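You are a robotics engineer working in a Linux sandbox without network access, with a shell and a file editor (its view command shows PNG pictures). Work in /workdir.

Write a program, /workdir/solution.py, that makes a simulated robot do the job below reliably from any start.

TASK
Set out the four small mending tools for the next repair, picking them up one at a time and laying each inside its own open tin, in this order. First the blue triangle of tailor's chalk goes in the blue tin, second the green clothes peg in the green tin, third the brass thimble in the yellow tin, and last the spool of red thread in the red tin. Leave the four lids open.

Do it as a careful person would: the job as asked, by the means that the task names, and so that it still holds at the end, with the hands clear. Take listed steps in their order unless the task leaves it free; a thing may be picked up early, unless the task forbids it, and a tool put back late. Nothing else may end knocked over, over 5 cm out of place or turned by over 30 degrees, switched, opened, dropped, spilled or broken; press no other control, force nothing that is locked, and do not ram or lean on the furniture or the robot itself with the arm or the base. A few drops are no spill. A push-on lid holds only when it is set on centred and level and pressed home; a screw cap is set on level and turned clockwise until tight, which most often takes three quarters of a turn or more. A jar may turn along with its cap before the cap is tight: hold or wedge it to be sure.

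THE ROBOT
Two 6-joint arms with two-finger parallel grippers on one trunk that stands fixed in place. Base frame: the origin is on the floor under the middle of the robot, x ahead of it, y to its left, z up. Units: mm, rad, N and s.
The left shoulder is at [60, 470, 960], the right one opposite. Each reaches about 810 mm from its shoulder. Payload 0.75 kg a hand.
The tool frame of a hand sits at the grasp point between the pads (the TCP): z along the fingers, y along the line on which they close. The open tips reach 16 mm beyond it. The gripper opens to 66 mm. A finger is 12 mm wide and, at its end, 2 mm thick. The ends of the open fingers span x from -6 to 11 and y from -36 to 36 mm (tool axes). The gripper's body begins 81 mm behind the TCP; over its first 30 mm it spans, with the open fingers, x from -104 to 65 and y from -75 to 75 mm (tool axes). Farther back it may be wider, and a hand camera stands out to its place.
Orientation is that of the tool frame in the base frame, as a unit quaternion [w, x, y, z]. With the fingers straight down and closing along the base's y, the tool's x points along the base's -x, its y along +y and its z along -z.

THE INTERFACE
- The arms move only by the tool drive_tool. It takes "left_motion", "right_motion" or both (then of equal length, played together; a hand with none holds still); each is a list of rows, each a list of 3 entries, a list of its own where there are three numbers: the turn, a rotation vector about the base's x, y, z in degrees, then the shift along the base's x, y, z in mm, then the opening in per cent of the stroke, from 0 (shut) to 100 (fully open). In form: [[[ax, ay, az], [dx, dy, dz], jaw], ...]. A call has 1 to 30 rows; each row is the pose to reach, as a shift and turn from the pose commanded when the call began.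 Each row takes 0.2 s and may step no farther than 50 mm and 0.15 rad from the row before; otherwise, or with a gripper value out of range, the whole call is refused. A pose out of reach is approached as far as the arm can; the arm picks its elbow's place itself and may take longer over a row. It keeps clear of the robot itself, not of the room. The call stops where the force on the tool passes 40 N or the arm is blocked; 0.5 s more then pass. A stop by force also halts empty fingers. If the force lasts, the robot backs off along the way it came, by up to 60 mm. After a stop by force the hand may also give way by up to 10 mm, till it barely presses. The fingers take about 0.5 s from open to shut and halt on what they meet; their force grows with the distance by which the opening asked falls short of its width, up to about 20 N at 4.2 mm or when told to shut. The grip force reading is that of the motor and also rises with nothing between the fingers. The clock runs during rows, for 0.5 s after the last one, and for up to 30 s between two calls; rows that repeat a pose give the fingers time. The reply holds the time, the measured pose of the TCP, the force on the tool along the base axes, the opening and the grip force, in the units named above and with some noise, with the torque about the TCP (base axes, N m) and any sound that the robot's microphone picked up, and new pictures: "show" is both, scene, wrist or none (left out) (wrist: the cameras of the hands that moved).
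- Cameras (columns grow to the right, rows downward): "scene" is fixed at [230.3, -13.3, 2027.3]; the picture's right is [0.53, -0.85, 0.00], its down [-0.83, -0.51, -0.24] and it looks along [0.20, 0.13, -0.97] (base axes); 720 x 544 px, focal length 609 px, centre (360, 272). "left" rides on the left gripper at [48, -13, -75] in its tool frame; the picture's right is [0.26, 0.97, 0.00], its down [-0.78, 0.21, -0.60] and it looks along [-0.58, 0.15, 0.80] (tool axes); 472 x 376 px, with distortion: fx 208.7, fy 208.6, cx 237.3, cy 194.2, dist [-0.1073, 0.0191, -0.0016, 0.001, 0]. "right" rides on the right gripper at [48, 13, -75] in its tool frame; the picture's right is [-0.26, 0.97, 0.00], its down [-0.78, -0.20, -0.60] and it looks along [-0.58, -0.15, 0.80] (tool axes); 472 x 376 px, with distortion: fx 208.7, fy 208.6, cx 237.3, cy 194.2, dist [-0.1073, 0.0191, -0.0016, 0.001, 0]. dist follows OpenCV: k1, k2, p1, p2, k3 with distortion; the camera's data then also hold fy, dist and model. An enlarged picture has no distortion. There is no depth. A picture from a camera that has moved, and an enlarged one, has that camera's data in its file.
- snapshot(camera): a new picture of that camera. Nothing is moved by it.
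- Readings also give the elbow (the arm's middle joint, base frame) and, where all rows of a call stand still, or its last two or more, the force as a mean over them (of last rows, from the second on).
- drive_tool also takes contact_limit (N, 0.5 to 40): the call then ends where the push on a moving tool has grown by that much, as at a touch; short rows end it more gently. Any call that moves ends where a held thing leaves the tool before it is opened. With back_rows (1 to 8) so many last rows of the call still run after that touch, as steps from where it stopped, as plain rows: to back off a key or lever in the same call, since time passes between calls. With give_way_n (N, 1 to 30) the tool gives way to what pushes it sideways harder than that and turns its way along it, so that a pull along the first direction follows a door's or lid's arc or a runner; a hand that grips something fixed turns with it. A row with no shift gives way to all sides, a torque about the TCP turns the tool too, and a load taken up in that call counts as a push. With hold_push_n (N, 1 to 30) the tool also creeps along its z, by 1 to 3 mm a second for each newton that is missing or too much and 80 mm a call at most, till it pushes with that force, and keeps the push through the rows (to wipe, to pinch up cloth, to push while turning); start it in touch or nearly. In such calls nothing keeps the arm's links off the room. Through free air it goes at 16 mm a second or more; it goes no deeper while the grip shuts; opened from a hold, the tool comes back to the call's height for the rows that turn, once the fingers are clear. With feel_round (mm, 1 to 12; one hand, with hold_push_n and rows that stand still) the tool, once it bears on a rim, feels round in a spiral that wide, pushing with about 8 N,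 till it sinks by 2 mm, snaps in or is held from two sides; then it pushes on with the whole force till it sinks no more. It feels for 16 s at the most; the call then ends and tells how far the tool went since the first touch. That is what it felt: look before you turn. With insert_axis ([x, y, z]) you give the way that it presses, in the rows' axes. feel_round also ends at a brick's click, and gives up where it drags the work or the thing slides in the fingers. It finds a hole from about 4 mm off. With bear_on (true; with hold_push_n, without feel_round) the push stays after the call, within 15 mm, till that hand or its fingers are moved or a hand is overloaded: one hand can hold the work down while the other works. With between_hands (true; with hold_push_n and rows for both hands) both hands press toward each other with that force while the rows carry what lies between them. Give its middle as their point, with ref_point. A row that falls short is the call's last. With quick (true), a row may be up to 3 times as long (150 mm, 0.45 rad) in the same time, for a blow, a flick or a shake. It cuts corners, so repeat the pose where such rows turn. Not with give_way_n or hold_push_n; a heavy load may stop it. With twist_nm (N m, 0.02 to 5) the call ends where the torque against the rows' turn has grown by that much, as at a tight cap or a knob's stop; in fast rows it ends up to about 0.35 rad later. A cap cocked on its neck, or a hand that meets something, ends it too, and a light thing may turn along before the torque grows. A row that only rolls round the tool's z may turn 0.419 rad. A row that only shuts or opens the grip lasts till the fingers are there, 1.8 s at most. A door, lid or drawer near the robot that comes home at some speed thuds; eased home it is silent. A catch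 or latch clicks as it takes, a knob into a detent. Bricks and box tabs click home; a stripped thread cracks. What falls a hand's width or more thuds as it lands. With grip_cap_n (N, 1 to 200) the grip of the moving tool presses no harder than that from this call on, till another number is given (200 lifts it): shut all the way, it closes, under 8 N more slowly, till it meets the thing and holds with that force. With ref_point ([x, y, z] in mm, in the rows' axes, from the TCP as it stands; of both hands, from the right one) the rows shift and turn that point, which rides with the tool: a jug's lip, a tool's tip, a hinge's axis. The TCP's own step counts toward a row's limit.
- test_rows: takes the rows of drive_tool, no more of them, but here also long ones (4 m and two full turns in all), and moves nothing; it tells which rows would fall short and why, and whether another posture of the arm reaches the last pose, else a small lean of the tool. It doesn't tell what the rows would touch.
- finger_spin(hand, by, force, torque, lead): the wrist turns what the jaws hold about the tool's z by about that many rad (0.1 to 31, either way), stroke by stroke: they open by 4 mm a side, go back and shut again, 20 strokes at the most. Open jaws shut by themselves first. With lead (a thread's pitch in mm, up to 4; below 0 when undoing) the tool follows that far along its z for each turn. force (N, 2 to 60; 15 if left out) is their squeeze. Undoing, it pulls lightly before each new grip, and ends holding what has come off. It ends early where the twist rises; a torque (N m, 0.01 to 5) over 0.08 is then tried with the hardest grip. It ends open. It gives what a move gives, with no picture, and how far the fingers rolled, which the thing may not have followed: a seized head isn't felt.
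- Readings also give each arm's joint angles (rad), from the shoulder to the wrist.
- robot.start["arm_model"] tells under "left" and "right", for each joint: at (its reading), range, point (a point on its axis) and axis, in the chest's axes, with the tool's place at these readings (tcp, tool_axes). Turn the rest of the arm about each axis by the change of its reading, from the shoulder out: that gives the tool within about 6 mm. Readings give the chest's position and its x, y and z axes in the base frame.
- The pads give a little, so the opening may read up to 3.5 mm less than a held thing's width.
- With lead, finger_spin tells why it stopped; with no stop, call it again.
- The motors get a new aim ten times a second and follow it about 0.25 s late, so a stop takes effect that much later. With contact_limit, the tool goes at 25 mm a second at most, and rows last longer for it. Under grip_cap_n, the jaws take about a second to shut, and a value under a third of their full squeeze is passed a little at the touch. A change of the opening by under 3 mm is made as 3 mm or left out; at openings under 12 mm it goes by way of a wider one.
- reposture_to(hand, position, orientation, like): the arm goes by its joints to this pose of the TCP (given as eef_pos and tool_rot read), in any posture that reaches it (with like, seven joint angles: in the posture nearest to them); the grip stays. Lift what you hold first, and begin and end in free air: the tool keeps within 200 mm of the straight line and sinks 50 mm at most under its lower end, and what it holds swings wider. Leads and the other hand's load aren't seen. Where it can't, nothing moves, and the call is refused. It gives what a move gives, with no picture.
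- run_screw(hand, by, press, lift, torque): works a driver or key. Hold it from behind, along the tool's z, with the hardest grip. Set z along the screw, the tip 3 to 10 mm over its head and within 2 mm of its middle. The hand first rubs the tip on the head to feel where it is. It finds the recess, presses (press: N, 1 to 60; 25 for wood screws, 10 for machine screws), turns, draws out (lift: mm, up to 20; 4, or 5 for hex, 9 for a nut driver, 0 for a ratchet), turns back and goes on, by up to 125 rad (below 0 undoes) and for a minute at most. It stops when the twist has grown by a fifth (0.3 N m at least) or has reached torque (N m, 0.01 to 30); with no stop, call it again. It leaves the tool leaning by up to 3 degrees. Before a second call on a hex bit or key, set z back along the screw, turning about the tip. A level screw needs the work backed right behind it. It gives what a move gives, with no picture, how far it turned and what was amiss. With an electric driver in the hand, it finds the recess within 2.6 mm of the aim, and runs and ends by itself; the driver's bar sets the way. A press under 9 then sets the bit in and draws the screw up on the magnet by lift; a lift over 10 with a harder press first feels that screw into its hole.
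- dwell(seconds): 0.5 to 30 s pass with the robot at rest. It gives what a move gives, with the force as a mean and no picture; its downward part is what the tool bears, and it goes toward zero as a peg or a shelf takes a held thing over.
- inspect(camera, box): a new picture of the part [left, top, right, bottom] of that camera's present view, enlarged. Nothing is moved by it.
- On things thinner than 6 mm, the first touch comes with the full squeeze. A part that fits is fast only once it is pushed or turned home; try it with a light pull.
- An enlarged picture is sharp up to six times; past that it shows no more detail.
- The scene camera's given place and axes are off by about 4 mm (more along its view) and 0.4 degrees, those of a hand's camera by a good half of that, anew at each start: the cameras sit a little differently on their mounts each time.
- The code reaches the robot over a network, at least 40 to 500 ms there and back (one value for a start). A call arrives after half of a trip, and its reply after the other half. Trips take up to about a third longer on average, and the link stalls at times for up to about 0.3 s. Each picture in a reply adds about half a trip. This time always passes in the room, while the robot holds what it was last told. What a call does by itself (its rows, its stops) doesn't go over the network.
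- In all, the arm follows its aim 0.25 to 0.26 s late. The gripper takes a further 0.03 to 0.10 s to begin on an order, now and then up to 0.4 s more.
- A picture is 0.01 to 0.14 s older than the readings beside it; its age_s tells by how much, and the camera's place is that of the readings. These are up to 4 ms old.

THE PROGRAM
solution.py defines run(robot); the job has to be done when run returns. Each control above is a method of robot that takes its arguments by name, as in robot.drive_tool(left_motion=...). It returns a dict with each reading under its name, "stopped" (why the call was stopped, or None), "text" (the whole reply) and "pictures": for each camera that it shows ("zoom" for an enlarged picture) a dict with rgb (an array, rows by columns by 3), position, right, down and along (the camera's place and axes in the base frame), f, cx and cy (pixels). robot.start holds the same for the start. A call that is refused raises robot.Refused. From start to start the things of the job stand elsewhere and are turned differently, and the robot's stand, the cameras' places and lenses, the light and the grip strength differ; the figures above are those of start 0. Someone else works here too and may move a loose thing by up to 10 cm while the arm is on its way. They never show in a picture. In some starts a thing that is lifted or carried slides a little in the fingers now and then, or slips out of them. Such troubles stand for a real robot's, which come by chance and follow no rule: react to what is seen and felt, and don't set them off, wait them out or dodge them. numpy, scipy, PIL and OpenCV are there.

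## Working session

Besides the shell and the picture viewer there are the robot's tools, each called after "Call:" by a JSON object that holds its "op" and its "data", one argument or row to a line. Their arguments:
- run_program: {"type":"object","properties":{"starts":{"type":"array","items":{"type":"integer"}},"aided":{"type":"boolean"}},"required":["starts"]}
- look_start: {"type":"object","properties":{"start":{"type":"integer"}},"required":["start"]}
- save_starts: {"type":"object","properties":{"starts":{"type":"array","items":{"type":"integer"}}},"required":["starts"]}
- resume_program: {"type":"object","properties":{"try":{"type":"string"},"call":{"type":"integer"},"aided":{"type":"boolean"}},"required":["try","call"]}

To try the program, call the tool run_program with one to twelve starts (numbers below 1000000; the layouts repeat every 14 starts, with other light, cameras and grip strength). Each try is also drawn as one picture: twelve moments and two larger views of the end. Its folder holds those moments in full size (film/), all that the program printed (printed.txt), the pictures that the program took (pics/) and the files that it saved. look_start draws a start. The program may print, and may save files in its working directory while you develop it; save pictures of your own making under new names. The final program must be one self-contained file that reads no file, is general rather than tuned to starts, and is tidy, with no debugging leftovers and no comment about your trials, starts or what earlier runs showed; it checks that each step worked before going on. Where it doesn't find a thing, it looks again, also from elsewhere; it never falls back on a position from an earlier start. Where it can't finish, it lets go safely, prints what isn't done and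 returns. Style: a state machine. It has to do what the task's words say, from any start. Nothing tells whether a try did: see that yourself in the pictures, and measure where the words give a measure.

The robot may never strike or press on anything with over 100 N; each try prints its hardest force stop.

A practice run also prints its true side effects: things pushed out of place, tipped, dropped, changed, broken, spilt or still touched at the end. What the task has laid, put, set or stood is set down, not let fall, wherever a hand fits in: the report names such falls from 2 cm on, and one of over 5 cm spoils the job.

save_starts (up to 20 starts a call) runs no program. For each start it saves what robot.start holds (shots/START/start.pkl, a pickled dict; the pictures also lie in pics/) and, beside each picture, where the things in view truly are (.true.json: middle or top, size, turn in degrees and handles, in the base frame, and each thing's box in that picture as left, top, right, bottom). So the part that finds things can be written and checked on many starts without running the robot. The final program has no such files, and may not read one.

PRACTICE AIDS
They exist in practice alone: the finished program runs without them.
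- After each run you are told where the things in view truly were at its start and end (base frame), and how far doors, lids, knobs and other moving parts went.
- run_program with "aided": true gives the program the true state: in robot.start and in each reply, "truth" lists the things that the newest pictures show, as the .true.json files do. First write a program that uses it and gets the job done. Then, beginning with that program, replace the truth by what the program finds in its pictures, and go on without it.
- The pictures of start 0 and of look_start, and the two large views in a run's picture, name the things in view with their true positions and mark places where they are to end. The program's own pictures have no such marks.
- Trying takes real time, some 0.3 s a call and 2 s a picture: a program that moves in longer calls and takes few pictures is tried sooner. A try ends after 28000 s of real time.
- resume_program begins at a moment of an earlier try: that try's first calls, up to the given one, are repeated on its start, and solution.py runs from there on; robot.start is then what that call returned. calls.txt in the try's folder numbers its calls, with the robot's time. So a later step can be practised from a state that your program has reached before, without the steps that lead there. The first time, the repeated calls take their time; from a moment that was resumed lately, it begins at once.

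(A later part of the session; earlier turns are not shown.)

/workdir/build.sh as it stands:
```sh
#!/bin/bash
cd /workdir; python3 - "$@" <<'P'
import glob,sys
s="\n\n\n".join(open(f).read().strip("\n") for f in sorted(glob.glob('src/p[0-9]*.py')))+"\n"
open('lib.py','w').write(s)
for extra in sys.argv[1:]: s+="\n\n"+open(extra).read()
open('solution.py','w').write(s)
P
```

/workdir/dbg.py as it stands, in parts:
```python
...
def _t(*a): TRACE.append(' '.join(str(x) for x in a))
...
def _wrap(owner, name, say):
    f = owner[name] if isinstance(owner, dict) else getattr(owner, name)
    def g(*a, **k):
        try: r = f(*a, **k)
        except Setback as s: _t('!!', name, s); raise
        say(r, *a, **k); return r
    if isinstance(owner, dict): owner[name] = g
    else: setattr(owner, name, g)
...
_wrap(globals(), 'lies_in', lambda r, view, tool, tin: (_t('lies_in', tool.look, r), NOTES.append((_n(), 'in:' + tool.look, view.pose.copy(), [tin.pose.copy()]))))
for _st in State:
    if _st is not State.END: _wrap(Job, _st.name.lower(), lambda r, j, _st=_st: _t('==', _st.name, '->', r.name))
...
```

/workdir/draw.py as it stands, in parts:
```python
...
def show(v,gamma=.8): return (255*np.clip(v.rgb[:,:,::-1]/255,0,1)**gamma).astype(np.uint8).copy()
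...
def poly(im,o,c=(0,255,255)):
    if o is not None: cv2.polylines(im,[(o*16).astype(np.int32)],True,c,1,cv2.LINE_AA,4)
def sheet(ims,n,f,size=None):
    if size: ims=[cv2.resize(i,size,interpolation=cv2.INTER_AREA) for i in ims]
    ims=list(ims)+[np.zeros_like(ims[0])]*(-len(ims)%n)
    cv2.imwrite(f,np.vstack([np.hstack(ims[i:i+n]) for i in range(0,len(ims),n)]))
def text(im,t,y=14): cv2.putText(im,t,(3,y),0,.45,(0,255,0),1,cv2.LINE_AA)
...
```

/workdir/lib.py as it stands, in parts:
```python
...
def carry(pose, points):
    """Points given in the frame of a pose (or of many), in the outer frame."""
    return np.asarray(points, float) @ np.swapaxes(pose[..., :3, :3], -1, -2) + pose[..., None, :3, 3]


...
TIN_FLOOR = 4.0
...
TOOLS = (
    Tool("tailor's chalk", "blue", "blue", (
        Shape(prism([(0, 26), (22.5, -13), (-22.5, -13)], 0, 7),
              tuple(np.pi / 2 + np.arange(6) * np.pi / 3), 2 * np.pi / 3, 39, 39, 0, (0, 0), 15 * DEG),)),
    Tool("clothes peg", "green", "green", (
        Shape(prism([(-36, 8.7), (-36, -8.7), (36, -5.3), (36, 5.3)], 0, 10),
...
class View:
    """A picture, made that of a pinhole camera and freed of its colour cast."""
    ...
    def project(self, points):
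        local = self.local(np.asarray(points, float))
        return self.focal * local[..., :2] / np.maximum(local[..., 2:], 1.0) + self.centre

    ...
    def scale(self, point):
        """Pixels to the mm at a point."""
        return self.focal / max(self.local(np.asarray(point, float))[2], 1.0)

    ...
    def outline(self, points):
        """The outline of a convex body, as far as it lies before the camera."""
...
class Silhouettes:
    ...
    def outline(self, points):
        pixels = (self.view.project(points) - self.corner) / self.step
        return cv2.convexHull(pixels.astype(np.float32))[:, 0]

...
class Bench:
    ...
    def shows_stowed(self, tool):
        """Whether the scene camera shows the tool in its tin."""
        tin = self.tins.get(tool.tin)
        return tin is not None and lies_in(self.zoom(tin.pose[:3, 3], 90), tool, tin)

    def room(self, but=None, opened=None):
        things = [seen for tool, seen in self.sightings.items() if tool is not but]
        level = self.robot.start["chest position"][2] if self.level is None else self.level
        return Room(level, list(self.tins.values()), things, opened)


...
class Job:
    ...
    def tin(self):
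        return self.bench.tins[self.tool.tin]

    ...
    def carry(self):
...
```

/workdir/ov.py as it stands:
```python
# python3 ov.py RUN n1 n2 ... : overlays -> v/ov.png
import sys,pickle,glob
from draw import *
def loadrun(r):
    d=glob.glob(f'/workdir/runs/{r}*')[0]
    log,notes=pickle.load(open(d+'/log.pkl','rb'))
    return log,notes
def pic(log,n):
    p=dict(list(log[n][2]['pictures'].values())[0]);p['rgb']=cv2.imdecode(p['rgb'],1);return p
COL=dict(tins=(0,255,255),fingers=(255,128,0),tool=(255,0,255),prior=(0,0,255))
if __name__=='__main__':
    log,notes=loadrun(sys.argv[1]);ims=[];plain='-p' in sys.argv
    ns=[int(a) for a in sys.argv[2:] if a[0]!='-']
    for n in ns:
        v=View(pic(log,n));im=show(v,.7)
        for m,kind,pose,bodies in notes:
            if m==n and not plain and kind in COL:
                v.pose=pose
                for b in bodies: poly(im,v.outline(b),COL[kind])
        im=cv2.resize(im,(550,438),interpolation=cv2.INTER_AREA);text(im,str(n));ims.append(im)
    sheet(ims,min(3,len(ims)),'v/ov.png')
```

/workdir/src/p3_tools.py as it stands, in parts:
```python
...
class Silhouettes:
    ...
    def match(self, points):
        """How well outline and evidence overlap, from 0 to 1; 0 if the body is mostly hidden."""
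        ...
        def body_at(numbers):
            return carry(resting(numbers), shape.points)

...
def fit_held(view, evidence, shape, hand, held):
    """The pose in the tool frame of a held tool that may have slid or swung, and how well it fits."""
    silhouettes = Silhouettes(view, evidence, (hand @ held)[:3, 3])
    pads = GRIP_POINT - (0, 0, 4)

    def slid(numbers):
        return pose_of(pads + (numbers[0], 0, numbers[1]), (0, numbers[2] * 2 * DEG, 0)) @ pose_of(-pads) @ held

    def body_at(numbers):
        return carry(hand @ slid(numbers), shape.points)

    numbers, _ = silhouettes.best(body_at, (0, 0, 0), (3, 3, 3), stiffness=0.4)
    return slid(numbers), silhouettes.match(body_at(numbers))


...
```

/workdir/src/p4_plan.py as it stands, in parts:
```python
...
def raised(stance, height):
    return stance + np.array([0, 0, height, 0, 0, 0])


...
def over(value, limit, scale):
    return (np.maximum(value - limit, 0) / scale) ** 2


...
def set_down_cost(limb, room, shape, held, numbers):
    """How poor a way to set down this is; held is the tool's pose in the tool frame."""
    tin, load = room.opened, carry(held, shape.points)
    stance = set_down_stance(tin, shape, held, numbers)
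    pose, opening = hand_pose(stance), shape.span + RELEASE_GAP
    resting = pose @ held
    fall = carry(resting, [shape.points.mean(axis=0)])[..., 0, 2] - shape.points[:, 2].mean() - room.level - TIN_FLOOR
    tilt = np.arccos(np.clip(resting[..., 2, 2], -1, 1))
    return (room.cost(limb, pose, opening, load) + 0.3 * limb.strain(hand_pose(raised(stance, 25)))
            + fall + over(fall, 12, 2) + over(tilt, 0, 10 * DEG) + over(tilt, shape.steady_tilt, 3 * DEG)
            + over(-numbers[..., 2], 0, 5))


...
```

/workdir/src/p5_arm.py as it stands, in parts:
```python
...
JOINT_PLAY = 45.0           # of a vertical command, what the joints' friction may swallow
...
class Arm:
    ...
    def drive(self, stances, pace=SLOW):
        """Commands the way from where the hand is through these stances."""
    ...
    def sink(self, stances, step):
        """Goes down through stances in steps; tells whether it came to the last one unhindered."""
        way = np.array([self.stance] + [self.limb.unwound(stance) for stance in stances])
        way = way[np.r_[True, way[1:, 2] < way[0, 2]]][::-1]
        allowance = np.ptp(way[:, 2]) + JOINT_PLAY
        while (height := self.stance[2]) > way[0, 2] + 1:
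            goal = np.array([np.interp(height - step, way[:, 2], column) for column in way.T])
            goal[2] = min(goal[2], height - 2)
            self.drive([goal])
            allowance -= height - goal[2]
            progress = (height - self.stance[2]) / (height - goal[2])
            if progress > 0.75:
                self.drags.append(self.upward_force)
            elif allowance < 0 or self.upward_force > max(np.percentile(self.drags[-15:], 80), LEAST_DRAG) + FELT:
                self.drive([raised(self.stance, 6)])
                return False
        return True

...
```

```bash
cd /workdir && cat > tr.sh <<'E'
#!/bin/bash
# tr.sh RUN : the trace without the calls
sed 's/np.float64(\([^)]*\))/\1/g' runs/$1*/trace.txt | grep -v '^  ' | grep -v '^tins\|^tool\|^touch err\|^level' | grep -v '^== [A-Z_]* -> \(PLAN\|APPROACH\|GRIP\|LIFT\|CARRY\|SET_DOWN\|RELEASE\|CHECK\)$' | cut -c1-150
E
chmod +x tr.sh; ./tr.sh 007; awk '/SET_DOWN -> RELEASE/{c++} {a[NR]=$0} /RELEASE -> CHECK/&&(c==1||c==3){for(i=NR-14;i<NR;i++)print a[i]}' runs/007*/trace.txt | cut -c1-130
```

```text
locate blue#0 (294.5 254.3 920.5) y41 m0.91
plan 1.0 c14 [270.  11.   0.] 0.0 61.0 [437.7 265.7 -0.3 y183.8 l8.7,-10.1]
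plan -1.0 c1191 [330.  43.  -8.] 0.0 61.0 [428.6 209.1 44.9 y235.5 l48.7,-36.7]
sight blue#0 (294.2 253.8 920.5) y40 m0.93 in hand [-44.3 -10.  118.8]
sight blue#0 (293.5 253.5 920.5) y40 m0.94 in hand [-13.7  -0.8  84.8]
sight blue#0 (294.3 254.1 920.5) y40 m0.96 in hand [-3.1 -1.6 17. ]
touched; off by [0.0 0.4 0.5 y-0.2 l0.1,-0.3]
sight blue#0 (294.6 253.8 920.5) y41 m0.94 in hand [-0.7 -1.5 -0. ]
held shift [-0.2  0.   1.7] turn [-0.  -2.9 -0. ] m0.96
touched; off by [1.3 0.6 -4.3 y0.3 l0.2,-0.4]
lies_in blue True
== CHECK -> SURVEY
locate green#0 (301.6 88.5 920.5) y6 m0.85
plan 1.0 c20 [-90.  13.  -0.] 12.0 39.0 [443.0 99.1 -0.2 y-177.4 l8.4,-13.5]
plan -1.0 c73 [-90.  22.   8.] 12.0 39.0 [442.9 115.2 8.4 y-168.9 l28.3,-25.9]
sight green#0 (304.5 88.2 920.5) y7 m0.90 in hand [-35.  -11.5 115.3]
sight green#0 (301.5 87.6 920.5) y6 m0.92 in hand [-18.3  -4.2  94.5]
sight green#0 (301.2 88.1 920.5) y6 m0.93 in hand [-5.9 -1.8 16.9]
touched; off by [-0.1 0.1 0.5 y0.1 l0.0,-0.1]
sight green#0 (301.5 88.0 920.5) y6 m0.90 in hand [-0.4 -2.1 -0.1]
held shift [-1.2  0.   4.2] turn [0.  3.7 0. ] m0.89
touched; off by [-0.1 1.7 -7.5 y-0.2 l0.3,-0.0]
lies_in green True
== CHECK -> SURVEY
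locate brass#0 (321.0 -55.9 920.5) y0 m0.88
plan 1.0 c32 [251.  21. -14.] 0.0 41.0 [444.0 -87.3 11.1 y172.5 l-24.8,-21.2]
plan -1.0 c8 [257.  19.   0.] 0.0 41.0 [450.6 -73.3 -0.2 y178.6 l-0.5,-18.6]
sight brass#0 (321.5 -56.4 920.5) y0 m0.86 in hand [-36.9  23.  103.3]
sight brass#0 (320.0 -56.8 920.5) y0 m0.72 in hand [-27.1  -1.1  90.8]
sight brass#0 (320.2 -57.0 920.5) y0 m0.87 in hand [-11.7  -4.   28.6]
touched; off by [-0.7 0.3 0.5 y-0.0 l0.0,-0.0]
sight brass#0 (320.6 -56.8 920.5) y0 m0.83 in hand [ 0.4 -2.   0. ]
held shift [ 0.9 -0.   0.6] turn [-0.   1.5  0. ] m0.85
touched; off by [3.0 1.3 -0.5 y-0.0 l0.4,-0.6]
lies_in brass True
== CHECK -> SURVEY
locate spool#0 (320.5 -185.9 920.5) y0 m0.94
plan 1.0 c333 [175.  36.  20.] 0.0 50.0 [423.7 -182.2 33.4 y125.9 l-40.3,-36.8]
plan -1.0 c2 [257.  13.  -0.] 0.0 50.0 [438.6 -228.0 -0.1 y177.8 l-0.5,-12.8]
sight spool#0 (321.6 -185.9 920.5) y0 m0.95 in hand [-45.2   8.3  97.8]
sight spool#0 (319.6 -186.7 920.5) y0 m0.95 in hand [-14.1   4.5  73. ]
sight spool#0 (319.5 -186.5 920.5) y0 m0.96 in hand [-6.2 -3.2 35.5]
sight spool#0 (319.5 -186.5 920.5) y0 m0.96 in hand [-0.  -2.7  0.5]
held shift [-2.   0.   3.6] turn [-0.   0.5  0. ] m0.18
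touched; off by [1.0 0.4 -1.8 y0.2 l0.1,-0.2]
lies_in spool True
== CHECK -> REVIEW
lies_in blue True
lies_in green True
lies_in brass True
lies_in spool True
== REVIEW -> END
  44 l t56 1 [0.2, 0.5, -0.2] [0.4, 0.7, -2.0] -> [434.6, 261.3, 955.1] F [-6.0, 3.3, 0.5] o 37.1   
  45 l t57 1 [-0.0, 0.0, -0.1] [0.8, 0.2, -2.5] -> [434.6, 261.5, 954.1] F [-3.2, 0.0, 2.7] o 37.1   
  46 l t58 1 [-0.2, -0.2, -0.2] [1.1, 0.1, -2.5] -> [436.1, 261.5, 953.4] F [2.3, -3.0, 7.8] o 37.1   
  47 l t59 1 [0.3, -0.1, 0.2] [-0.4, 0.1, -2.5] -> [436.0, 261.8, 949.9] F [2.3, -2.8, 7.1] o 37.1   
  48 l t60 1 [0.2, -0.1, 0.3] [-0.3, -0.2, -2.5] -> [436.7, 262.2, 948.1] F [2.8, -0.8, 8.6] o 37.1   
  49 l t60 1 [-0.2, 0.1, -0.3] [-1.0, -0.6, -2.5] -> [437.0, 262.3, 947.1] F [6.9, -3.2, 14.0] o 37.1   
  50 l t61 1 [0.0, -0.0, -0.0] [-0.0, 0.0, 6.0] -> [436.9, 262.2, 947.2] F [0.1, 2.2, 3.4] o 37.1   
touched; off by [1.3 0.6 -4.3 y0.3 l0.2,-0.4]
== SET_DOWN -> RELEASE
  51 l t63 3 [0.0, 0.0, 0.0] [0.0, 0.0, 0.0] -> [436.8, 262.8, 947.3] F [-0.8, 2.0, 2.6] o 47.9   
  52 l t64 1 [0.0, -0.0, -0.0] [-0.0, -0.0, 8.0] -> [433.8, 263.9, 947.8] F [-6.8, 4.7, -4.7] o 48.3   
  53 l t64 1 [-0.3, -0.9, 0.0] [3.0, -1.1, 7.5] -> [435.4, 262.4, 953.0] F [-8.0, 5.8, -7.2] o 48.3   
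  54 l t67 10 [0.1, -2.8, 1.3] [-0.7, -0.9, 67.3] -> [438.5, 259.8, 1012.5] F [0.4, 0.5, -11.1] o 48.3   
  55 l t68 1 [-0.6, -0.5, 0.1] [-3.8, 1.7, 7.8] -> [436.0, 261.4, 1023.4] F [6.0, -2.9, -3.7] o 48.3   
  174 r t202 1 [-0.2, 0.3, -0.1] [0.1, -1.4, -2.5] -> [440.8, -64.3, 945.0] F [3.4, 5.7, 4.9] o 17.0   
  175 r t203 1 [-0.5, 0.5, -0.2] [0.3, -1.2, -2.4] -> [440.8, -64.4, 945.0] F [5.7, 10.0, 7.7] o 17.0   
  176 r t204 1 [-0.5, 0.5, -0.2] [0.3, -1.1, -2.4] -> [439.9, -68.5, 945.0] F [-12.7, -14.3, 0.6] o 17.0   
  177 r t205 1 [0.3, -0.3, 0.2] [1.2, 3.0, -2.5] -> [440.7, -67.9, 945.2] F [-14.7, -16.5, 3.0] o 17.0   
  178 r t206 1 [0.3, -0.3, 0.3] [0.4, 2.4, -2.5] -> [444.1, -64.3, 945.1] F [1.7, 2.5, 9.8] o 17.0   
  179 r t206 1 [-0.5, 0.6, -0.0] [-3.0, -1.2, -2.4] -> [444.1, -64.2, 944.9] F [8.0, 9.9, 13.8] o 17.0   
  180 r t207 1 [-0.0, 0.0, 0.0] [0.0, 0.0, 6.0] -> [444.0, -64.3, 944.9] F [1.9, 1.8, 5.4] o 17.0   
touched; off by [3.0 1.3 -0.5 y-0.0 l0.4,-0.6]
== SET_DOWN -> RELEASE
  181 r t209 3 [0.0, 0.0, 0.0] [0.0, 0.0, 0.0] -> [442.6, -64.5, 945.2] F [1.6, 3.0, 5.9] o 27.5   
  182 r t210 1 [-0.0, -0.0, 0.0] [-0.0, -0.0, 8.0] -> [439.6, -67.1, 946.0] F [-13.6, -16.7, -3.4] o 27.9   
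  183 r t210 1 [1.0, -1.1, 0.3] [3.0, 2.6, 7.2] -> [441.1, -65.2, 950.3] F [-12.1, -13.3, -3.0] o 27.9   
  184 r t213 8 [0.5, -2.0, 0.1] [-4.3, 0.2, 66.6] -> [440.7, -62.4, 999.7] F [-2.4, -3.9, -8.3] o 27.9   
  185 r t214 2 [0.9, -1.2, 0.2] [-3.9, -2.6, 17.2] -> [437.6, -63.0, 1012.5] F [1.4, 1.4, -8.0] o 27.9   
```

View /workdir/runs/007_start3/film.png

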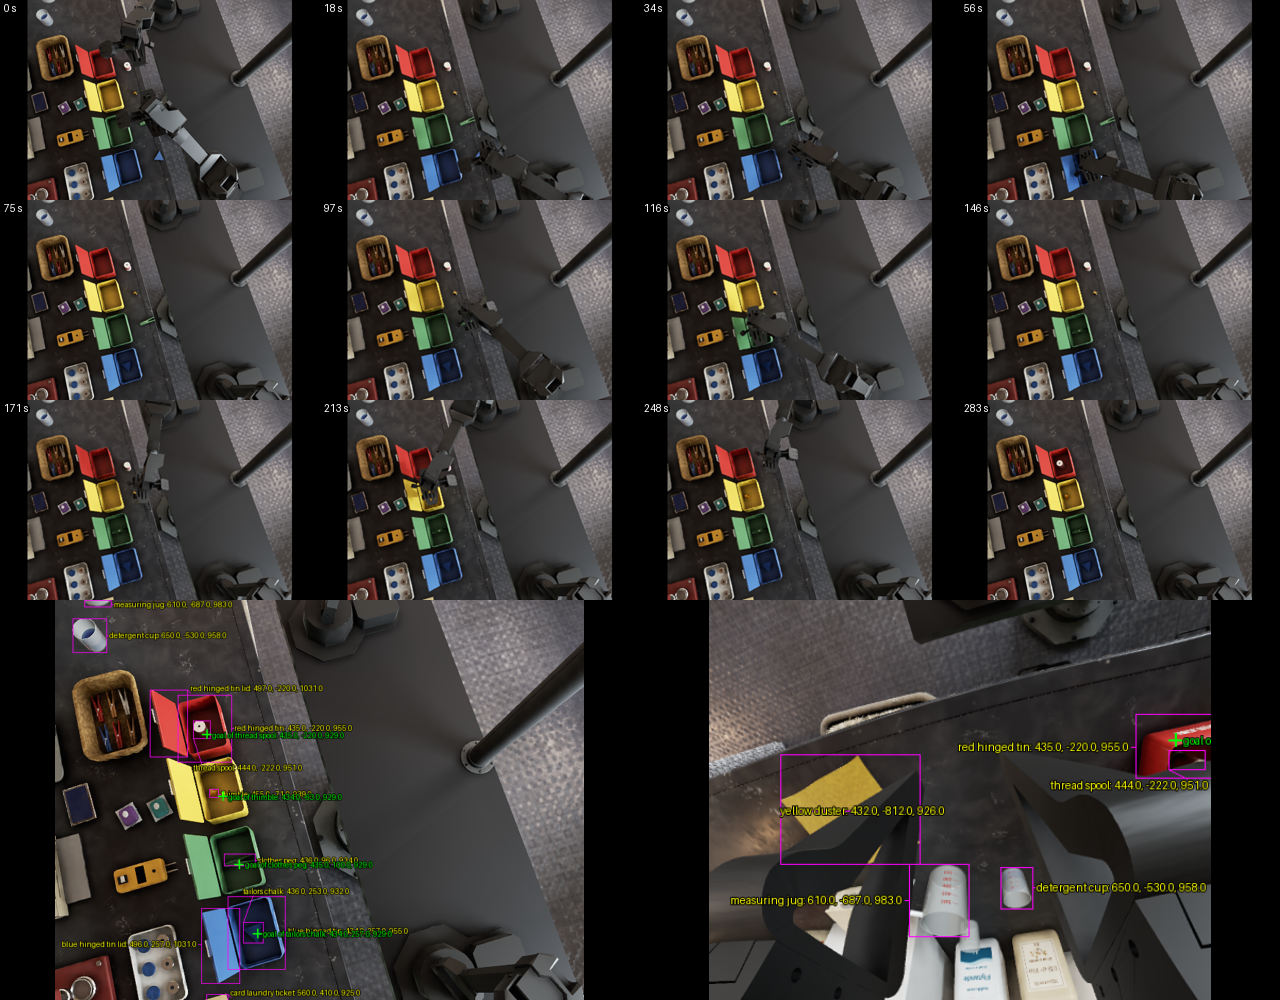

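```bash
cd /workdir && python3 - <<'P'
from ov import *
log,notes=loadrun('007');ims=[]
held=[m for m,k,_,_ in notes if k=='prior']
for n in held:
    v=View(pic(log,n));im=show(v,.6)
    for m,kind,pose,bodies in notes:
        if m==n and kind in('tool','prior'):
            v.pose=pose
            for b in bodies: poly(im,v.outline(b),COL[kind])
    im=cv2.resize(im[40:320,135:415],(400,400));text(im,str(n));ims.append(im)
for m,k,pose,b in notes:
    if k.startswith('in:'):
        v=View(pic(log,m));v.pose=pose;im=show(v,.7);c=v.project(b[0][:3,3]);r=int(85*v.scale(b[0][:3,3]))
        im=cv2.resize(cv2.getRectSubPix(im,(2*r,2*r),tuple(c)),(400,400),interpolation=cv2.INTER_AREA);text(im,str(m));ims.append(im)
sheet(ims,4,'v/ov.png')
P
```

```text
(no output)
```

View /workdir/v/ov.png

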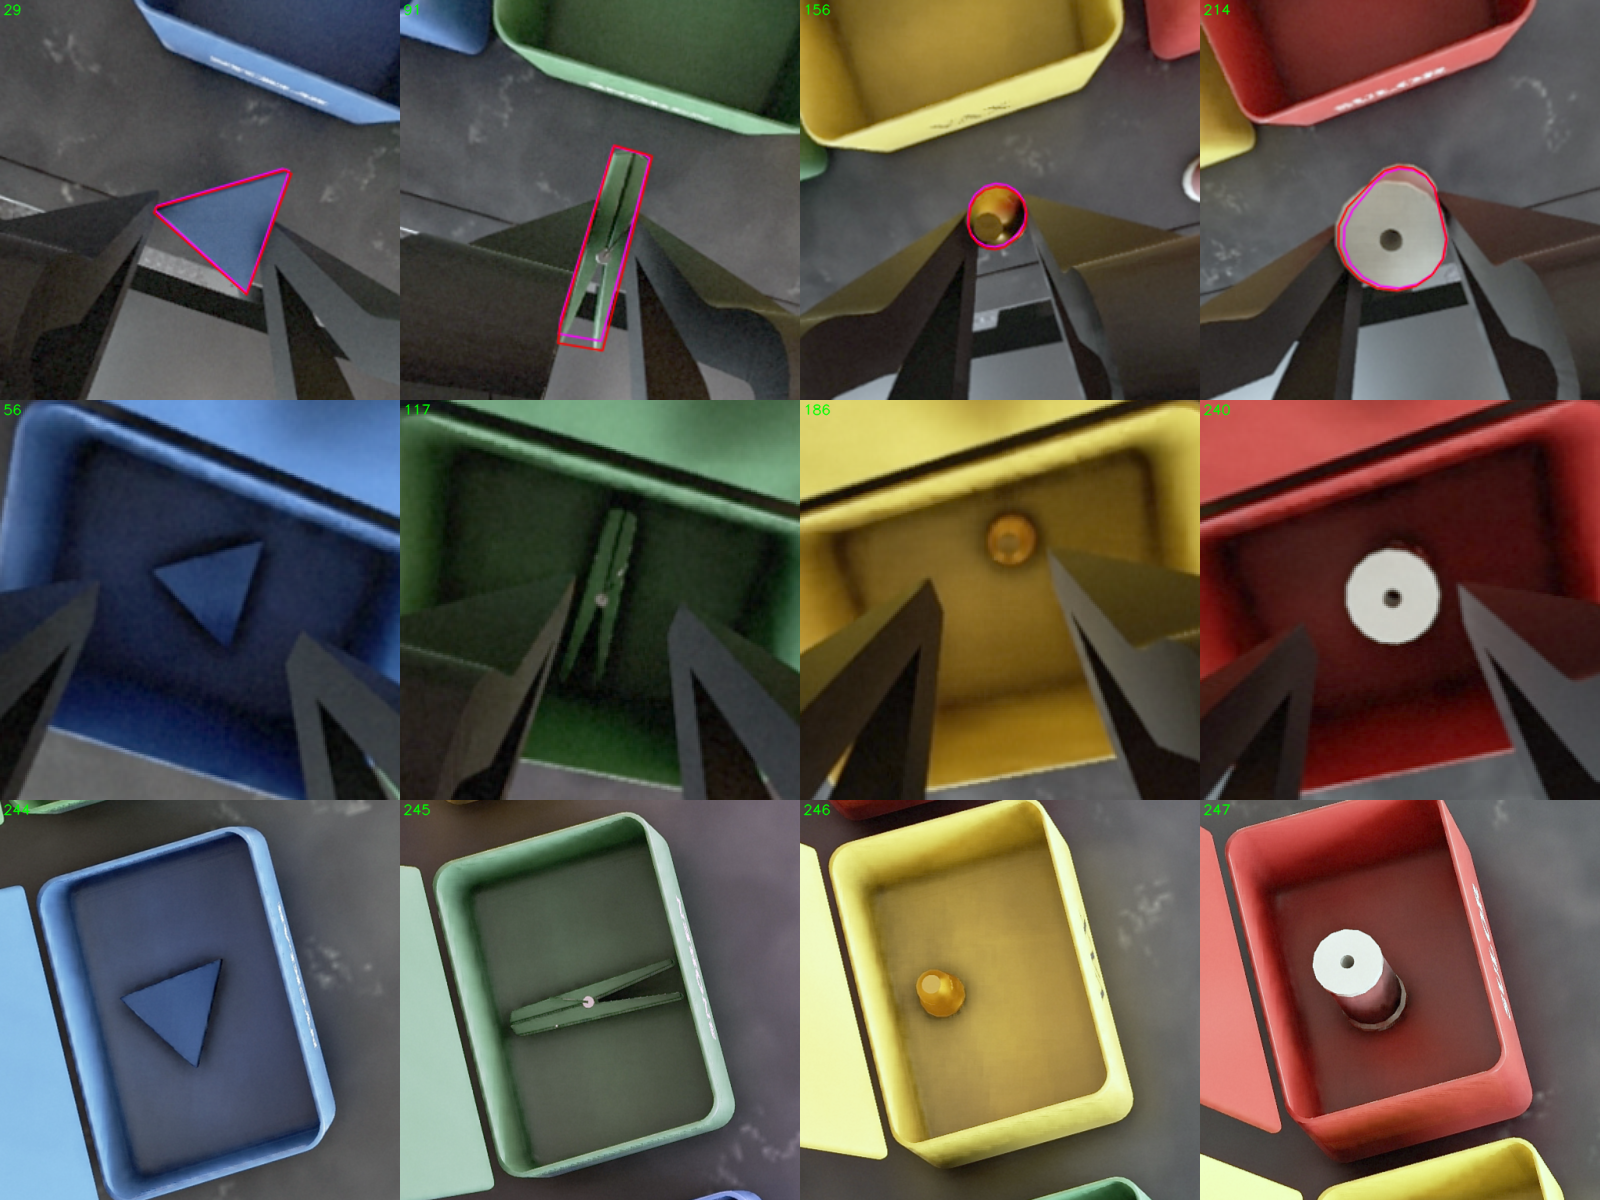

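```bash
cd /workdir && python3 - <<'P'
s=open('src/p5_arm.py').read()
s=s.replace('''        allowance = np.ptp(way[:, 2]) + JOINT_PLAY
''','''        allowance, progress = np.ptp(way[:, 2]) + JOINT_PLAY, 1.0
''')
s=s.replace('''            goal[2] = min(goal[2], height - 2)
            self.drive([goal])
''','''            goal[2] = min(goal[2], height - 2)
            if progress < 0.3:      # it may be touching, and must not drag what it touches
                goal = raised(self.stance, goal[2] - height)
            self.drive([goal])
''')
open('src/p5_arm.py','w').write(s)
s=open('src/p4_plan.py').read()
s=s.replace('''    fall = carry(resting, [shape.points.mean(axis=0)])[..., 0, 2] - shape.points[:, 2].mean() - room.level - TIN_FLOOR
''','''    middle = carry(resting, [shape.points.mean(axis=0)])[..., 0, :] - tin.pose[:3, 3]
    fall = middle[..., 2] - shape.points[:, 2].mean() - TIN_FLOOR
''')
s=s.replace('''            + over(-numbers[..., 2], 0, 5))''','''            + over(-numbers[..., 2], 0, 5) + over(np.linalg.norm(middle[..., :2], axis=-1), 0, 10))''')
open('src/p4_plan.py','w').write(s)
s=open('src/p3_tools.py').read()
s=s.replace('''    return slid(numbers), silhouettes.match(body_at(numbers))
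''','''    before, after = (silhouettes.match(body_at(guess)) for guess in (np.zeros(3), numbers))
    _t('   hold', numbers.round(1), 'm %.2f -> %.2f' % (before, after))
    return (slid(numbers), after) if after > before + 0.06 else (held, before)
''')
open('src/p3_tools.py','w').write(s)
s=open('dbg.py').read()
s=s.replace("for _st in State:","""def _empties(r, b):
    if not hasattr(b, 'did'):
        b.did = 1
        for tool in TOOLS[1:]: b.shows_stowed(tool)
_wrap(Bench, 'survey', _empties)
for _st in State:""")
open('dbg.py','w').write(s)
P
./build.sh dbg.py && python3 -c "import solution"
```

```text
(no output)
```

Call:
{"op": "run_program", "data": {
  "starts": [0,1,2,4,5,6]
}}

```text
start 0: the program ran to its end; ended at 334 s after 259 calls; force stops 0; side effects: none; picture: runs/008_start0/film.png
truly, at the start (base frame, mm): tailors chalk middle [451.0, 352.0, 928.0], turned -160.0 degrees; blue hinged tin top [585.0, 310.0, 929.0], turned -90.0 degrees; clothes peg middle [479.0, 140.0, 930.0], turned -90.0 degrees; green hinged tin top [585.0, 150.0, 929.0], turned -90.0 degrees; thimble middle [452.0, -13.0, 935.0], turned -34.0 degrees; yellow hinged tin top [585.0, -10.0, 929.0], turned -90.0 degrees; thread spool middle [475.0, -130.0, 947.0], turned -90.0 degrees; red hinged tin top [585.0, -170.0, 929.0], turned -90.0 degrees; peg leg ag middle [471.0, 143.0, 930.0], turned to -0.0 degrees (shut 0.0, open 17.0); green hinged tin middle [585.0, 150.0, 955.0], turned -90.0 degrees; green hinged tin lid middle [647.0, 150.0, 1031.0], turned to 105.0 degrees (shut 0.0, open 105.0); yellow hinged tin middle [585.0, -10.0, 955.0], turned -90.0 degrees; blue hinged tin middle [585.0, 310.0, 955.0], turned -90.0 degrees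; yellow hinged tin lid middle [647.0, -10.0, 1031.0], turned to 105.0 degrees (shut 0.0, open 105.0); blue hinged tin lid middle [647.0, 310.0, 1031.0], turned to 105.0 degrees (shut 0.0, open 105.0)
truly, at the end (base frame, mm): tailors chalk middle [599.0, 308.0, 932.0], turned -115.0 degrees; blue hinged tin top [588.0, 306.0, 929.0], turned -90.0 degrees; clothes peg middle [582.0, 145.0, 934.0], turned 177.0 degrees; green hinged tin top [584.0, 152.0, 929.0], turned -90.0 degrees; thimble middle [595.0, 30.0, 937.0], turned 7.0 degrees; yellow hinged tin top [583.0, -11.0, 929.0], turned -90.0 degrees; thread spool middle [594.0, -171.0, 951.0], turned -76.0 degrees; red hinged tin top [585.0, -173.0, 929.0], turned -89.0 degrees; rechargeable cell middle [511.0, 741.0, 932.0], turned -96.0 degrees; rechargeable cell middle [561.0, 741.0, 932.0], turned -89.0 degrees; yellow duster middle [583.0, -761.0, 926.0], its own corners [[464.0, -681.0, 926.0], [499.0, -875.0, 926.0], [695.0, -840.0, 926.0], [660.0, -646.0, 926.0]], 100% lying open
truly, parts that move: peg leg ag turns from 0 (shut) to 17 (open) degrees: -0 at the start, -0 to -0 on the way, -0 at the end; green hinged tin lid turns from 0 (shut) to 105 (open) degrees: 105 at the start, 105 to 105 on the way, 105 at the end; yellow hinged tin lid turns from 0 (shut) to 105 (open) degrees: 105 at the start, 105 to 105 on the way, 105 at the end; blue hinged tin lid turns from 0 (shut) to 105 (open) degrees: 105 at the start, 105 to 105 on the way, 105 at the end; cells drawer slides from 0 (shut) to 460 (open) mm: 0 at the start, 0 to 0 on the way, 0 at the end; red hinged tin lid turns from 0 (shut) to 105 (open) degrees: 105 at the start, 105 to 105 on the way, 105 at the end; peg leg cj turns from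 0 (shut) to 17 (open) degrees: -0 at the start, -0 to -0 on the way, -0 at the end; peg leg cm turns from 0 (shut) to 17 (open) degrees: -0 at the start, -0 to -0 on the way, -0 at the end
calls 260 cpu 23

start 1: the program ran to its end; ended at 481 s after 450 calls; force stops 0; side effects: none; picture: runs/008_start1/film.png
truly, at the start (base frame, mm): tailors chalk middle [377.0, 45.0, 928.0], turned 148.0 degrees; blue hinged tin top [485.0, 110.0, 929.0], turned -90.0 degrees; clothes peg middle [388.0, -55.0, 930.0], turned 44.0 degrees; green hinged tin top [485.0, -50.0, 929.0], turned -90.0 degrees; thimble middle [375.0, -200.0, 935.0], turned -90.0 degrees; yellow hinged tin top [485.0, -210.0, 929.0], turned -90.0 degrees; thread spool middle [375.0, -330.0, 947.0], turned -90.0 degrees; red hinged tin top [485.0, -370.0, 929.0], turned -90.0 degrees; rechargeable cell middle [411.0, 541.0, 932.0], turned -96.0 degrees; red hinged tin lid middle [547.0, -370.0, 1031.0], turned to 105.0 degrees (shut 0.0, open 105.0); rechargeable cell middle [461.0, 541.0, 932.0], turned -89.0 degrees; yellow hinged tin lid middle [547.0, -210.0, 1031.0], turned to 105.0 degrees (shut 0.0, open 105.0); red hinged tin middle [485.0, -370.0, 955.0], turned -90.0 degrees; yellow hinged tin middle [485.0, -210.0, 955.0], turned -90.0 degrees; peg leg ag middle [392.0, -63.0, 930.0], turned to -0.0 degrees (shut 0.0, open 17.0); leak alarm middle [433.0, 700.0, 938.0], turned -90.0 degrees
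truly, at the end (base frame, mm): tailors chalk middle [484.0, 109.0, 932.0], turned 123.0 degrees; blue hinged tin top [485.0, 109.0, 929.0], turned -90.0 degrees; clothes peg middle [470.0, -58.0, 934.0], turned 147.0 degrees; green hinged tin top [476.0, -53.0, 929.0], turned -91.0 degrees; thimble middle [497.0, -213.0, 939.0], turned -80.0 degrees; yellow hinged tin top [485.0, -207.0, 929.0], turned -90.0 degrees; thread spool middle [491.0, -372.0, 951.0], turned -78.0 degrees; red hinged tin top [485.0, -370.0, 929.0], turned -90.0 degrees; red hinged tin lid middle [547.0, -370.0, 1031.0], turned to 105.0 degrees (shut 0.0, open 105.0); red hinged tin middle [485.0, -370.0, 955.0], turned -90.0 degrees; peg leg cm middle [654.0, -496.0, 936.0], turned to -0.0 degrees (shut 0.0, open 17.0); clothes peg middle [663.0, -498.0, 936.0], turned -87.0 degrees
truly, parts that move: red hinged tin lid turns from 0 (shut) to 105 (open) degrees: 105 at the start, 105 to 105 on the way, 105 at the end; yellow hinged tin lid turns from 0 (shut) to 105 (open) degrees: 105 at the start, 105 to 105 on the way, 105 at the end; peg leg ag turns from 0 (shut) to 17 (open) degrees: -0 at the start, -0 to -0 on the way, -0 at the end; peg leg cm turns from 0 (shut) to 17 (open) degrees: -0 at the start, -0 to -0 on the way, -0 at the end; blue hinged tin lid turns from 0 (shut) to 105 (open) degrees: 105 at the start, 105 to 105 on the way, 105 at the end; green hinged tin lid turns from 0 (shut) to 105 (open) degrees: 105 at the start, 104.2 to 105 on the way, 104.2 at the end; peg leg cj turns from 0 (shut) to 17 (open) degrees: -0 at the start, -0 to -0 on the way, -0 at the end; peg leg ck turns from 0 (shut) to 17 (open) degrees: -0 at the start, -0 to -0 on the way, -0 at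 the end
SET_DOWN: nothing was felt at the expected height
CARRY: the tin is not where it was
SET_DOWN: nothing was felt at the expected height
SET_DOWN: nothing was felt at the expected height
calls 451 cpu 35

start 2: the program ran to its end; ended at 272 s after 252 calls; force stops 0; side effects: none; picture: runs/008_start2/film.png
truly, at the start (base frame, mm): tailors chalk middle [401.0, 179.0, 928.0], turned 148.0 degrees; blue hinged tin top [535.0, 160.0, 929.0], turned -90.0 degrees; clothes peg middle [439.0, -3.0, 930.0], turned 82.0 degrees; green hinged tin top [535.0, 0.0, 929.0], turned -90.0 degrees; thimble middle [425.0, -150.0, 935.0], turned -90.0 degrees; yellow hinged tin top [535.0, -160.0, 929.0], turned -90.0 degrees; thread spool middle [425.0, -280.0, 947.0], turned -90.0 degrees; red hinged tin top [535.0, -320.0, 929.0], turned -90.0 degrees; rechargeable cell middle [461.0, 591.0, 932.0], turned -96.0 degrees; peg leg ag middle [447.0, -8.0, 930.0], turned to -0.0 degrees (shut 0.0, open 17.0); rechargeable cell middle [512.0, 591.0, 932.0], turned -89.0 degrees; yellow hinged tin middle [535.0, -160.0, 955.0], turned -90.0 degrees; yellow hinged tin lid middle [597.0, -160.0, 1031.0], turned to 105.0 degrees (shut 0.0, open 105.0); green hinged tin middle [535.0, 0.0, 955.0], turned -90.0 degrees; green hinged tin lid middle [597.0, 0.0, 1031.0], turned to 105.0 degrees (shut 0.0, open 105.0); red hinged tin middle [535.0, -320.0, 955.0], turned -90.0 degrees
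truly, at the end (base frame, mm): tailors chalk middle [533.0, 153.0, 932.0], turned 122.0 degrees; blue hinged tin top [535.0, 157.0, 929.0], turned -90.0 degrees; clothes peg middle [520.0, 1.0, 934.0], turned 147.0 degrees; green hinged tin top [528.0, 2.0, 929.0], turned -90.0 degrees; thimble middle [545.0, -165.0, 939.0], turned -91.0 degrees; yellow hinged tin top [536.0, -158.0, 929.0], turned -90.0 degrees; thread spool middle [544.0, -323.0, 951.0], turned -77.0 degrees; red hinged tin top [535.0, -320.0, 929.0], turned -90.0 degrees; red hinged tin middle [535.0, -320.0, 955.0], turned -90.0 degrees; red hinged tin lid middle [597.0, -320.0, 1031.0], turned to 105.0 degrees (shut 0.0, open 105.0)
truly, parts that move: peg leg ag turns from 0 (shut) to 17 (open) degrees: -0 at the start, -0 to -0 on the way, -0 at the end; yellow hinged tin lid turns from 0 (shut) to 105 (open) degrees: 105 at the start, 105 to 105 on the way, 105 at the end; green hinged tin lid turns from 0 (shut) to 105 (open) degrees: 105 at the start, 105 to 105 on the way, 105 at the end; red hinged tin lid turns from 0 (shut) to 105 (open) degrees: 105 at the start, 105 to 105 on the way, 105 at the end; blue hinged tin lid turns from 0 (shut) to 105 (open) degrees: 105 at the start, 104.9 to 105 on the way, 104.9 at the end; cells drawer slides from 0 (shut) to 460 (open) mm: 0 at the start, 0 to 0 on the way, 0 at the end; peg leg cj turns from 0 (shut) to 17 (open) degrees: -0 at the start, -0 to -0 on the way, -0 at the end; peg leg cm turns from 0 (shut) to 17 (open) degrees: -0 at the start, -0 to -0 on the way, -0 at the end
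SET_DOWN: the tin is not where it was
calls 253 cpu 23

start 4: the program ran to its end; ended at 283 s after 253 calls; force stops 0; side effects: none; picture: runs/008_start4/film.png
truly, at the start (base frame, mm): tailors chalk middle [322.0, 177.0, 928.0], turned -76.0 degrees; blue hinged tin top [435.0, 260.0, 929.0], turned -90.0 degrees; clothes peg middle [314.0, 92.0, 930.0], turned -154.0 degrees; green hinged tin top [435.0, 100.0, 929.0], turned -90.0 degrees; thimble middle [325.0, -50.0, 935.0], turned -90.0 degrees; yellow hinged tin top [435.0, -60.0, 929.0], turned -90.0 degrees; thread spool middle [325.0, -180.0, 947.0], turned -90.0 degrees; red hinged tin top [435.0, -220.0, 929.0], turned -90.0 degrees; peg leg ag middle [313.0, 101.0, 930.0], turned to -0.0 degrees (shut 0.0, open 17.0); green hinged tin lid middle [497.0, 100.0, 1031.0], turned to 105.0 degrees (shut 0.0, open 105.0); green hinged tin middle [435.0, 100.0, 955.0], turned -90.0 degrees; blue hinged tin lid middle [497.0, 260.0, 1031.0], turned to 105.0 degrees (shut 0.0, open 105.0); blue hinged tin middle [435.0, 260.0, 955.0], turned -90.0 degrees; yellow hinged tin lid middle [497.0, -60.0, 1031.0], turned to 105.0 degrees (shut 0.0, open 105.0); yellow hinged tin middle [435.0, -60.0, 955.0], turned -90.0 degrees; red hinged tin lid middle [497.0, -220.0, 1031.0], turned to 105.0 degrees (shut 0.0, open 105.0)
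truly, at the end (base frame, mm): tailors chalk middle [447.0, 257.0, 932.0], turned -116.0 degrees; blue hinged tin top [436.0, 257.0, 929.0], turned -90.0 degrees; clothes peg middle [436.0, 92.0, 934.0], turned -177.0 degrees; green hinged tin top [436.0, 96.0, 929.0], turned -90.0 degrees; thimble middle [446.0, -64.0, 939.0], turned -101.0 degrees; yellow hinged tin top [435.0, -57.0, 929.0], turned -90.0 degrees; thread spool middle [440.0, -223.0, 951.0], turned -106.0 degrees; red hinged tin top [435.0, -220.0, 929.0], turned -90.0 degrees; rechargeable cell middle [361.0, 691.0, 932.0], turned -96.0 degrees; rechargeable cell middle [411.0, 691.0, 932.0], turned -89.0 degrees; yellow duster middle [433.0, -811.0, 926.0], its own corners [[314.0, -731.0, 926.0], [349.0, -925.0, 926.0], [545.0, -890.0, 926.0], [510.0, -696.0, 926.0]], 100% lying open; leak alarm middle [383.0, 850.0, 938.0], turned -90.0 degrees; blue hinged tin lid middle [498.0, 257.0, 1031.0], turned to 105.0 degrees (shut 0.0, open 105.0); card laundry ticket middle [560.0, 410.0, 925.0], turned -90.0 degrees; measuring jug middle [610.0, -687.0, 983.0], turned -120.0 degrees; blue hinged tin middle [436.0, 257.0, 955.0], turned -90.0 degrees
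truly, parts that move: peg leg ag turns from 0 (shut) to 17 (open) degrees: -0 at the start, -0 to -0 on the way, -0 at the end; green hinged tin lid turns from 0 (shut) to 105 (open) degrees: 105 at the start, 104.9 to 105 on the way, 104.9 at the end; blue hinged tin lid turns from 0 (shut) to 105 (open) degrees: 105 at the start, 105 to 105 on the way, 105 at the end; yellow hinged tin lid turns from 0 (shut) to 105 (open) degrees: 105 at the start, 105 to 105 on the way, 105 at the end; red hinged tin lid turns from 0 (shut) to 105 (open) degrees: 105 at the start, 105 to 105 on the way, 105 at the end
calls 254 cpu 22

start 5: the program ran to its end; ended at 1027 s after 759 calls; force stops 0; side effects: none; picture: runs/008_start5/film.png
truly, at the start (base frame, mm): tailors chalk middle [337.0, 298.0, 928.0], turned 133.0 degrees; blue hinged tin top [435.0, 210.0, 929.0], turned -90.0 degrees; clothes peg middle [329.0, 40.0, 930.0], turned -90.0 degrees; green hinged tin top [435.0, 50.0, 929.0], turned -90.0 degrees; thimble middle [325.0, -100.0, 935.0], turned -90.0 degrees; yellow hinged tin top [435.0, -110.0, 929.0], turned -90.0 degrees; thread spool middle [325.0, -230.0, 947.0], turned -90.0 degrees; red hinged tin top [435.0, -270.0, 929.0], turned -90.0 degrees; yellow hinged tin lid middle [497.0, -110.0, 1031.0], turned to 105.0 degrees (shut 0.0, open 105.0); yellow hinged tin middle [435.0, -110.0, 955.0], turned -90.0 degrees; peg leg ag middle [321.0, 43.0, 930.0], turned to -0.0 degrees (shut 0.0, open 17.0); rechargeable cell middle [361.0, 641.0, 932.0], turned -96.0 degrees; red hinged tin lid middle [497.0, -270.0, 1031.0], turned to 105.0 degrees (shut 0.0, open 105.0); green hinged tin lid middle [497.0, 50.0, 1031.0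], turned to 105.0 degrees (shut 0.0, open 105.0); red hinged tin middle [435.0, -270.0, 955.0], turned -90.0 degrees; green hinged tin middle [435.0, 50.0, 955.0], turned -90.0 degrees
truly, at the end (base frame, mm): tailors chalk middle [438.0, 206.0, 932.0], turned 123.0 degrees; blue hinged tin top [436.0, 206.0, 929.0], turned -90.0 degrees; clothes peg middle [327.0, -23.0, 930.0], turned -109.0 degrees; green hinged tin top [435.0, 50.0, 929.0], turned -90.0 degrees; thimble middle [450.0, -114.0, 939.0], turned -78.0 degrees; yellow hinged tin top [435.0, -108.0, 929.0], turned -90.0 degrees; thread spool middle [443.0, -273.0, 951.0], turned -80.0 degrees; red hinged tin top [435.0, -270.0, 929.0], turned -90.0 degrees; red hinged tin lid middle [497.0, -270.0, 1031.0], turned to 105.0 degrees (shut 0.0, open 105.0); red hinged tin middle [435.0, -270.0, 955.0], turned -90.0 degrees; yellow duster middle [432.0, -862.0, 926.0], its own corners [[314.0, -781.0, 926.0], [349.0, -975.0, 926.0], [545.0, -940.0, 926.0], [509.0, -746.0, 926.0]], 100% lying open; measuring jug middle [610.0, -737.0, 983.0], turned -120.0 degrees; detergent cup middle [650.0, -580.0, 958.0], turned -90.0 degrees; peg leg cm middle [604.0, -396.0, 936.0], turned to -0.0 degrees (shut 0.0, open 17.0); blue hinged tin lid middle [498.0, 207.0, 1031.0], turned to 105.0 degrees (shut 0.0, open 105.0); clothes peg middle [613.0, -398.0, 936.0], turned -87.0 degrees
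truly, parts that move: yellow hinged tin lid turns from 0 (shut) to 105 (open) degrees: 105 at the start, 105 to 105 on the way, 105 at the end; peg leg ag turns from 0 (shut) to 17 (open) degrees: -0 at the start, -0 to -0 on the way, -0 at the end; red hinged tin lid turns from 0 (shut) to 105 (open) degrees: 105 at the start, 105 to 105 on the way, 105 at the end; green hinged tin lid turns from 0 (shut) to 105 (open) degrees: 105 at the start, 105 to 105 on the way, 105 at the end; blue hinged tin lid turns from 0 (shut) to 105 (open) degrees: 105 at the start, 105 to 105 on the way, 105 at the end; peg leg cm turns from 0 (shut) to 17 (open) degrees: -0 at the start, -0 to -0 on the way, -0 at the end; peg leg cj turns from 0 (shut) to 17 (open) degrees: -0 at the start, -0 to -0 on the way, -0 at the end; peg leg cn turns from 0 (shut) to 17 (open) degrees: -0 at the start, -0 to -0 on the way, -0 at the end
GRIP: the tool is not where it was
SET_DOWN: nothing was felt at the expected height
SET_DOWN: nothing was felt at the expected height
SET_DOWN: nothing was felt at the expected height
SET_DOWN: nothing was felt at the expected height
SET_DOWN: the tin is not where it was
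SET_DOWN: nothing was felt at the expected height
SET_DOWN: nothing was felt at the expected height
SET_DOWN: nothing was felt at the expected height
SET_DOWN: the tin is not where it was
SET_DOWN: nothing was felt at the expected height
calls 760 cpu 49

start 6: the program ran to its end; ended at 464 s after 349 calls; force stops 0; side effects: none; picture: runs/008_start6/film.png
truly, at the start (base frame, mm): tailors chalk middle [332.0, 200.0, 928.0], turned -85.0 degrees; blue hinged tin top [435.0, 160.0, 929.0], turned -90.0 degrees; clothes peg middle [342.0, -4.0, 930.0], turned 74.0 degrees; green hinged tin top [435.0, 0.0, 929.0], turned -90.0 degrees; thimble middle [325.0, -150.0, 935.0], turned -90.0 degrees; yellow hinged tin top [435.0, -160.0, 929.0], turned -90.0 degrees; thread spool middle [325.0, -280.0, 947.0], turned -90.0 degrees; red hinged tin top [435.0, -320.0, 929.0], turned -90.0 degrees; yellow hinged tin lid middle [497.0, -160.0, 1031.0], turned to 105.0 degrees (shut 0.0, open 105.0); yellow hinged tin middle [435.0, -160.0, 955.0], turned -90.0 degrees; rechargeable cell middle [361.0, 591.0, 932.0], turned -96.0 degrees; red hinged tin lid middle [497.0, -320.0, 1031.0], turned to 105.0 degrees (shut 0.0, open 105.0); rechargeable cell middle [411.0, 591.0, 932.0], turned -89.0 degrees; red hinged tin middle [435.0, -320.0, 955.0], turned -90.0 degrees; peg leg ag middle [349.0, -9.0, 930.0], turned to -0.0 degrees (shut 0.0, open 17.0); green hinged tin lid middle [497.0, 0.0, 1031.0], turned to 105.0 degrees (shut 0.0, open 105.0)
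truly, at the end (base frame, mm): tailors chalk middle [450.0, 158.0, 932.0], turned -115.0 degrees; blue hinged tin top [436.0, 158.0, 929.0], turned -90.0 degrees; clothes peg middle [425.0, -8.0, 934.0], turned 145.0 degrees; green hinged tin top [430.0, -8.0, 929.0], turned -92.0 degrees; thimble middle [448.0, -166.0, 939.0], turned -99.0 degrees; yellow hinged tin top [434.0, -158.0, 929.0], turned -90.0 degrees; thread spool middle [441.0, -321.0, 951.0], turned -76.0 degrees; red hinged tin top [435.0, -320.0, 929.0], turned -90.0 degrees; rechargeable cell middle [361.0, 591.0, 932.0], turned -96.0 degrees; rechargeable cell middle [411.0, 591.0, 932.0], turned -89.0 degrees; red hinged tin lid middle [497.0, -320.0, 1031.0], turned to 105.0 degrees (shut 0.0, open 105.0); red hinged tin middle [435.0, -320.0, 955.0], turned -90.0 degrees; detergent cup middle [650.0, -630.0, 958.0], turned -90.0 degrees; measuring jug middle [610.0, -787.0, 983.0], turned -120.0 degrees
truly, parts that move: yellow hinged tin lid turns from 0 (shut) to 105 (open) degrees: 105 at the start, 105 to 105 on the way, 105 at the end; red hinged tin lid turns from 0 (shut) to 105 (open) degrees: 105 at the start, 105 to 105 on the way, 105 at the end; peg leg ag turns from 0 (shut) to 17 (open) degrees: -0 at the start, -0 to -0 on the way, -0 at the end; green hinged tin lid turns from 0 (shut) to 105 (open) degrees: 105 at the start, 105 to 105 on the way, 105 at the end; leak alarm switch turns from 0 (shut) to 36 (open) degrees: -0 at the start, -0 to -0 on the way, -0 at the end; blue hinged tin lid turns from 0 (shut) to 105 (open) degrees: 105 at the start, 105 to 105 on the way, 105 at the end
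SET_DOWN: nothing was felt at the expected height
CARRY: the tin is not where it was
calls 350 cpu 28
```

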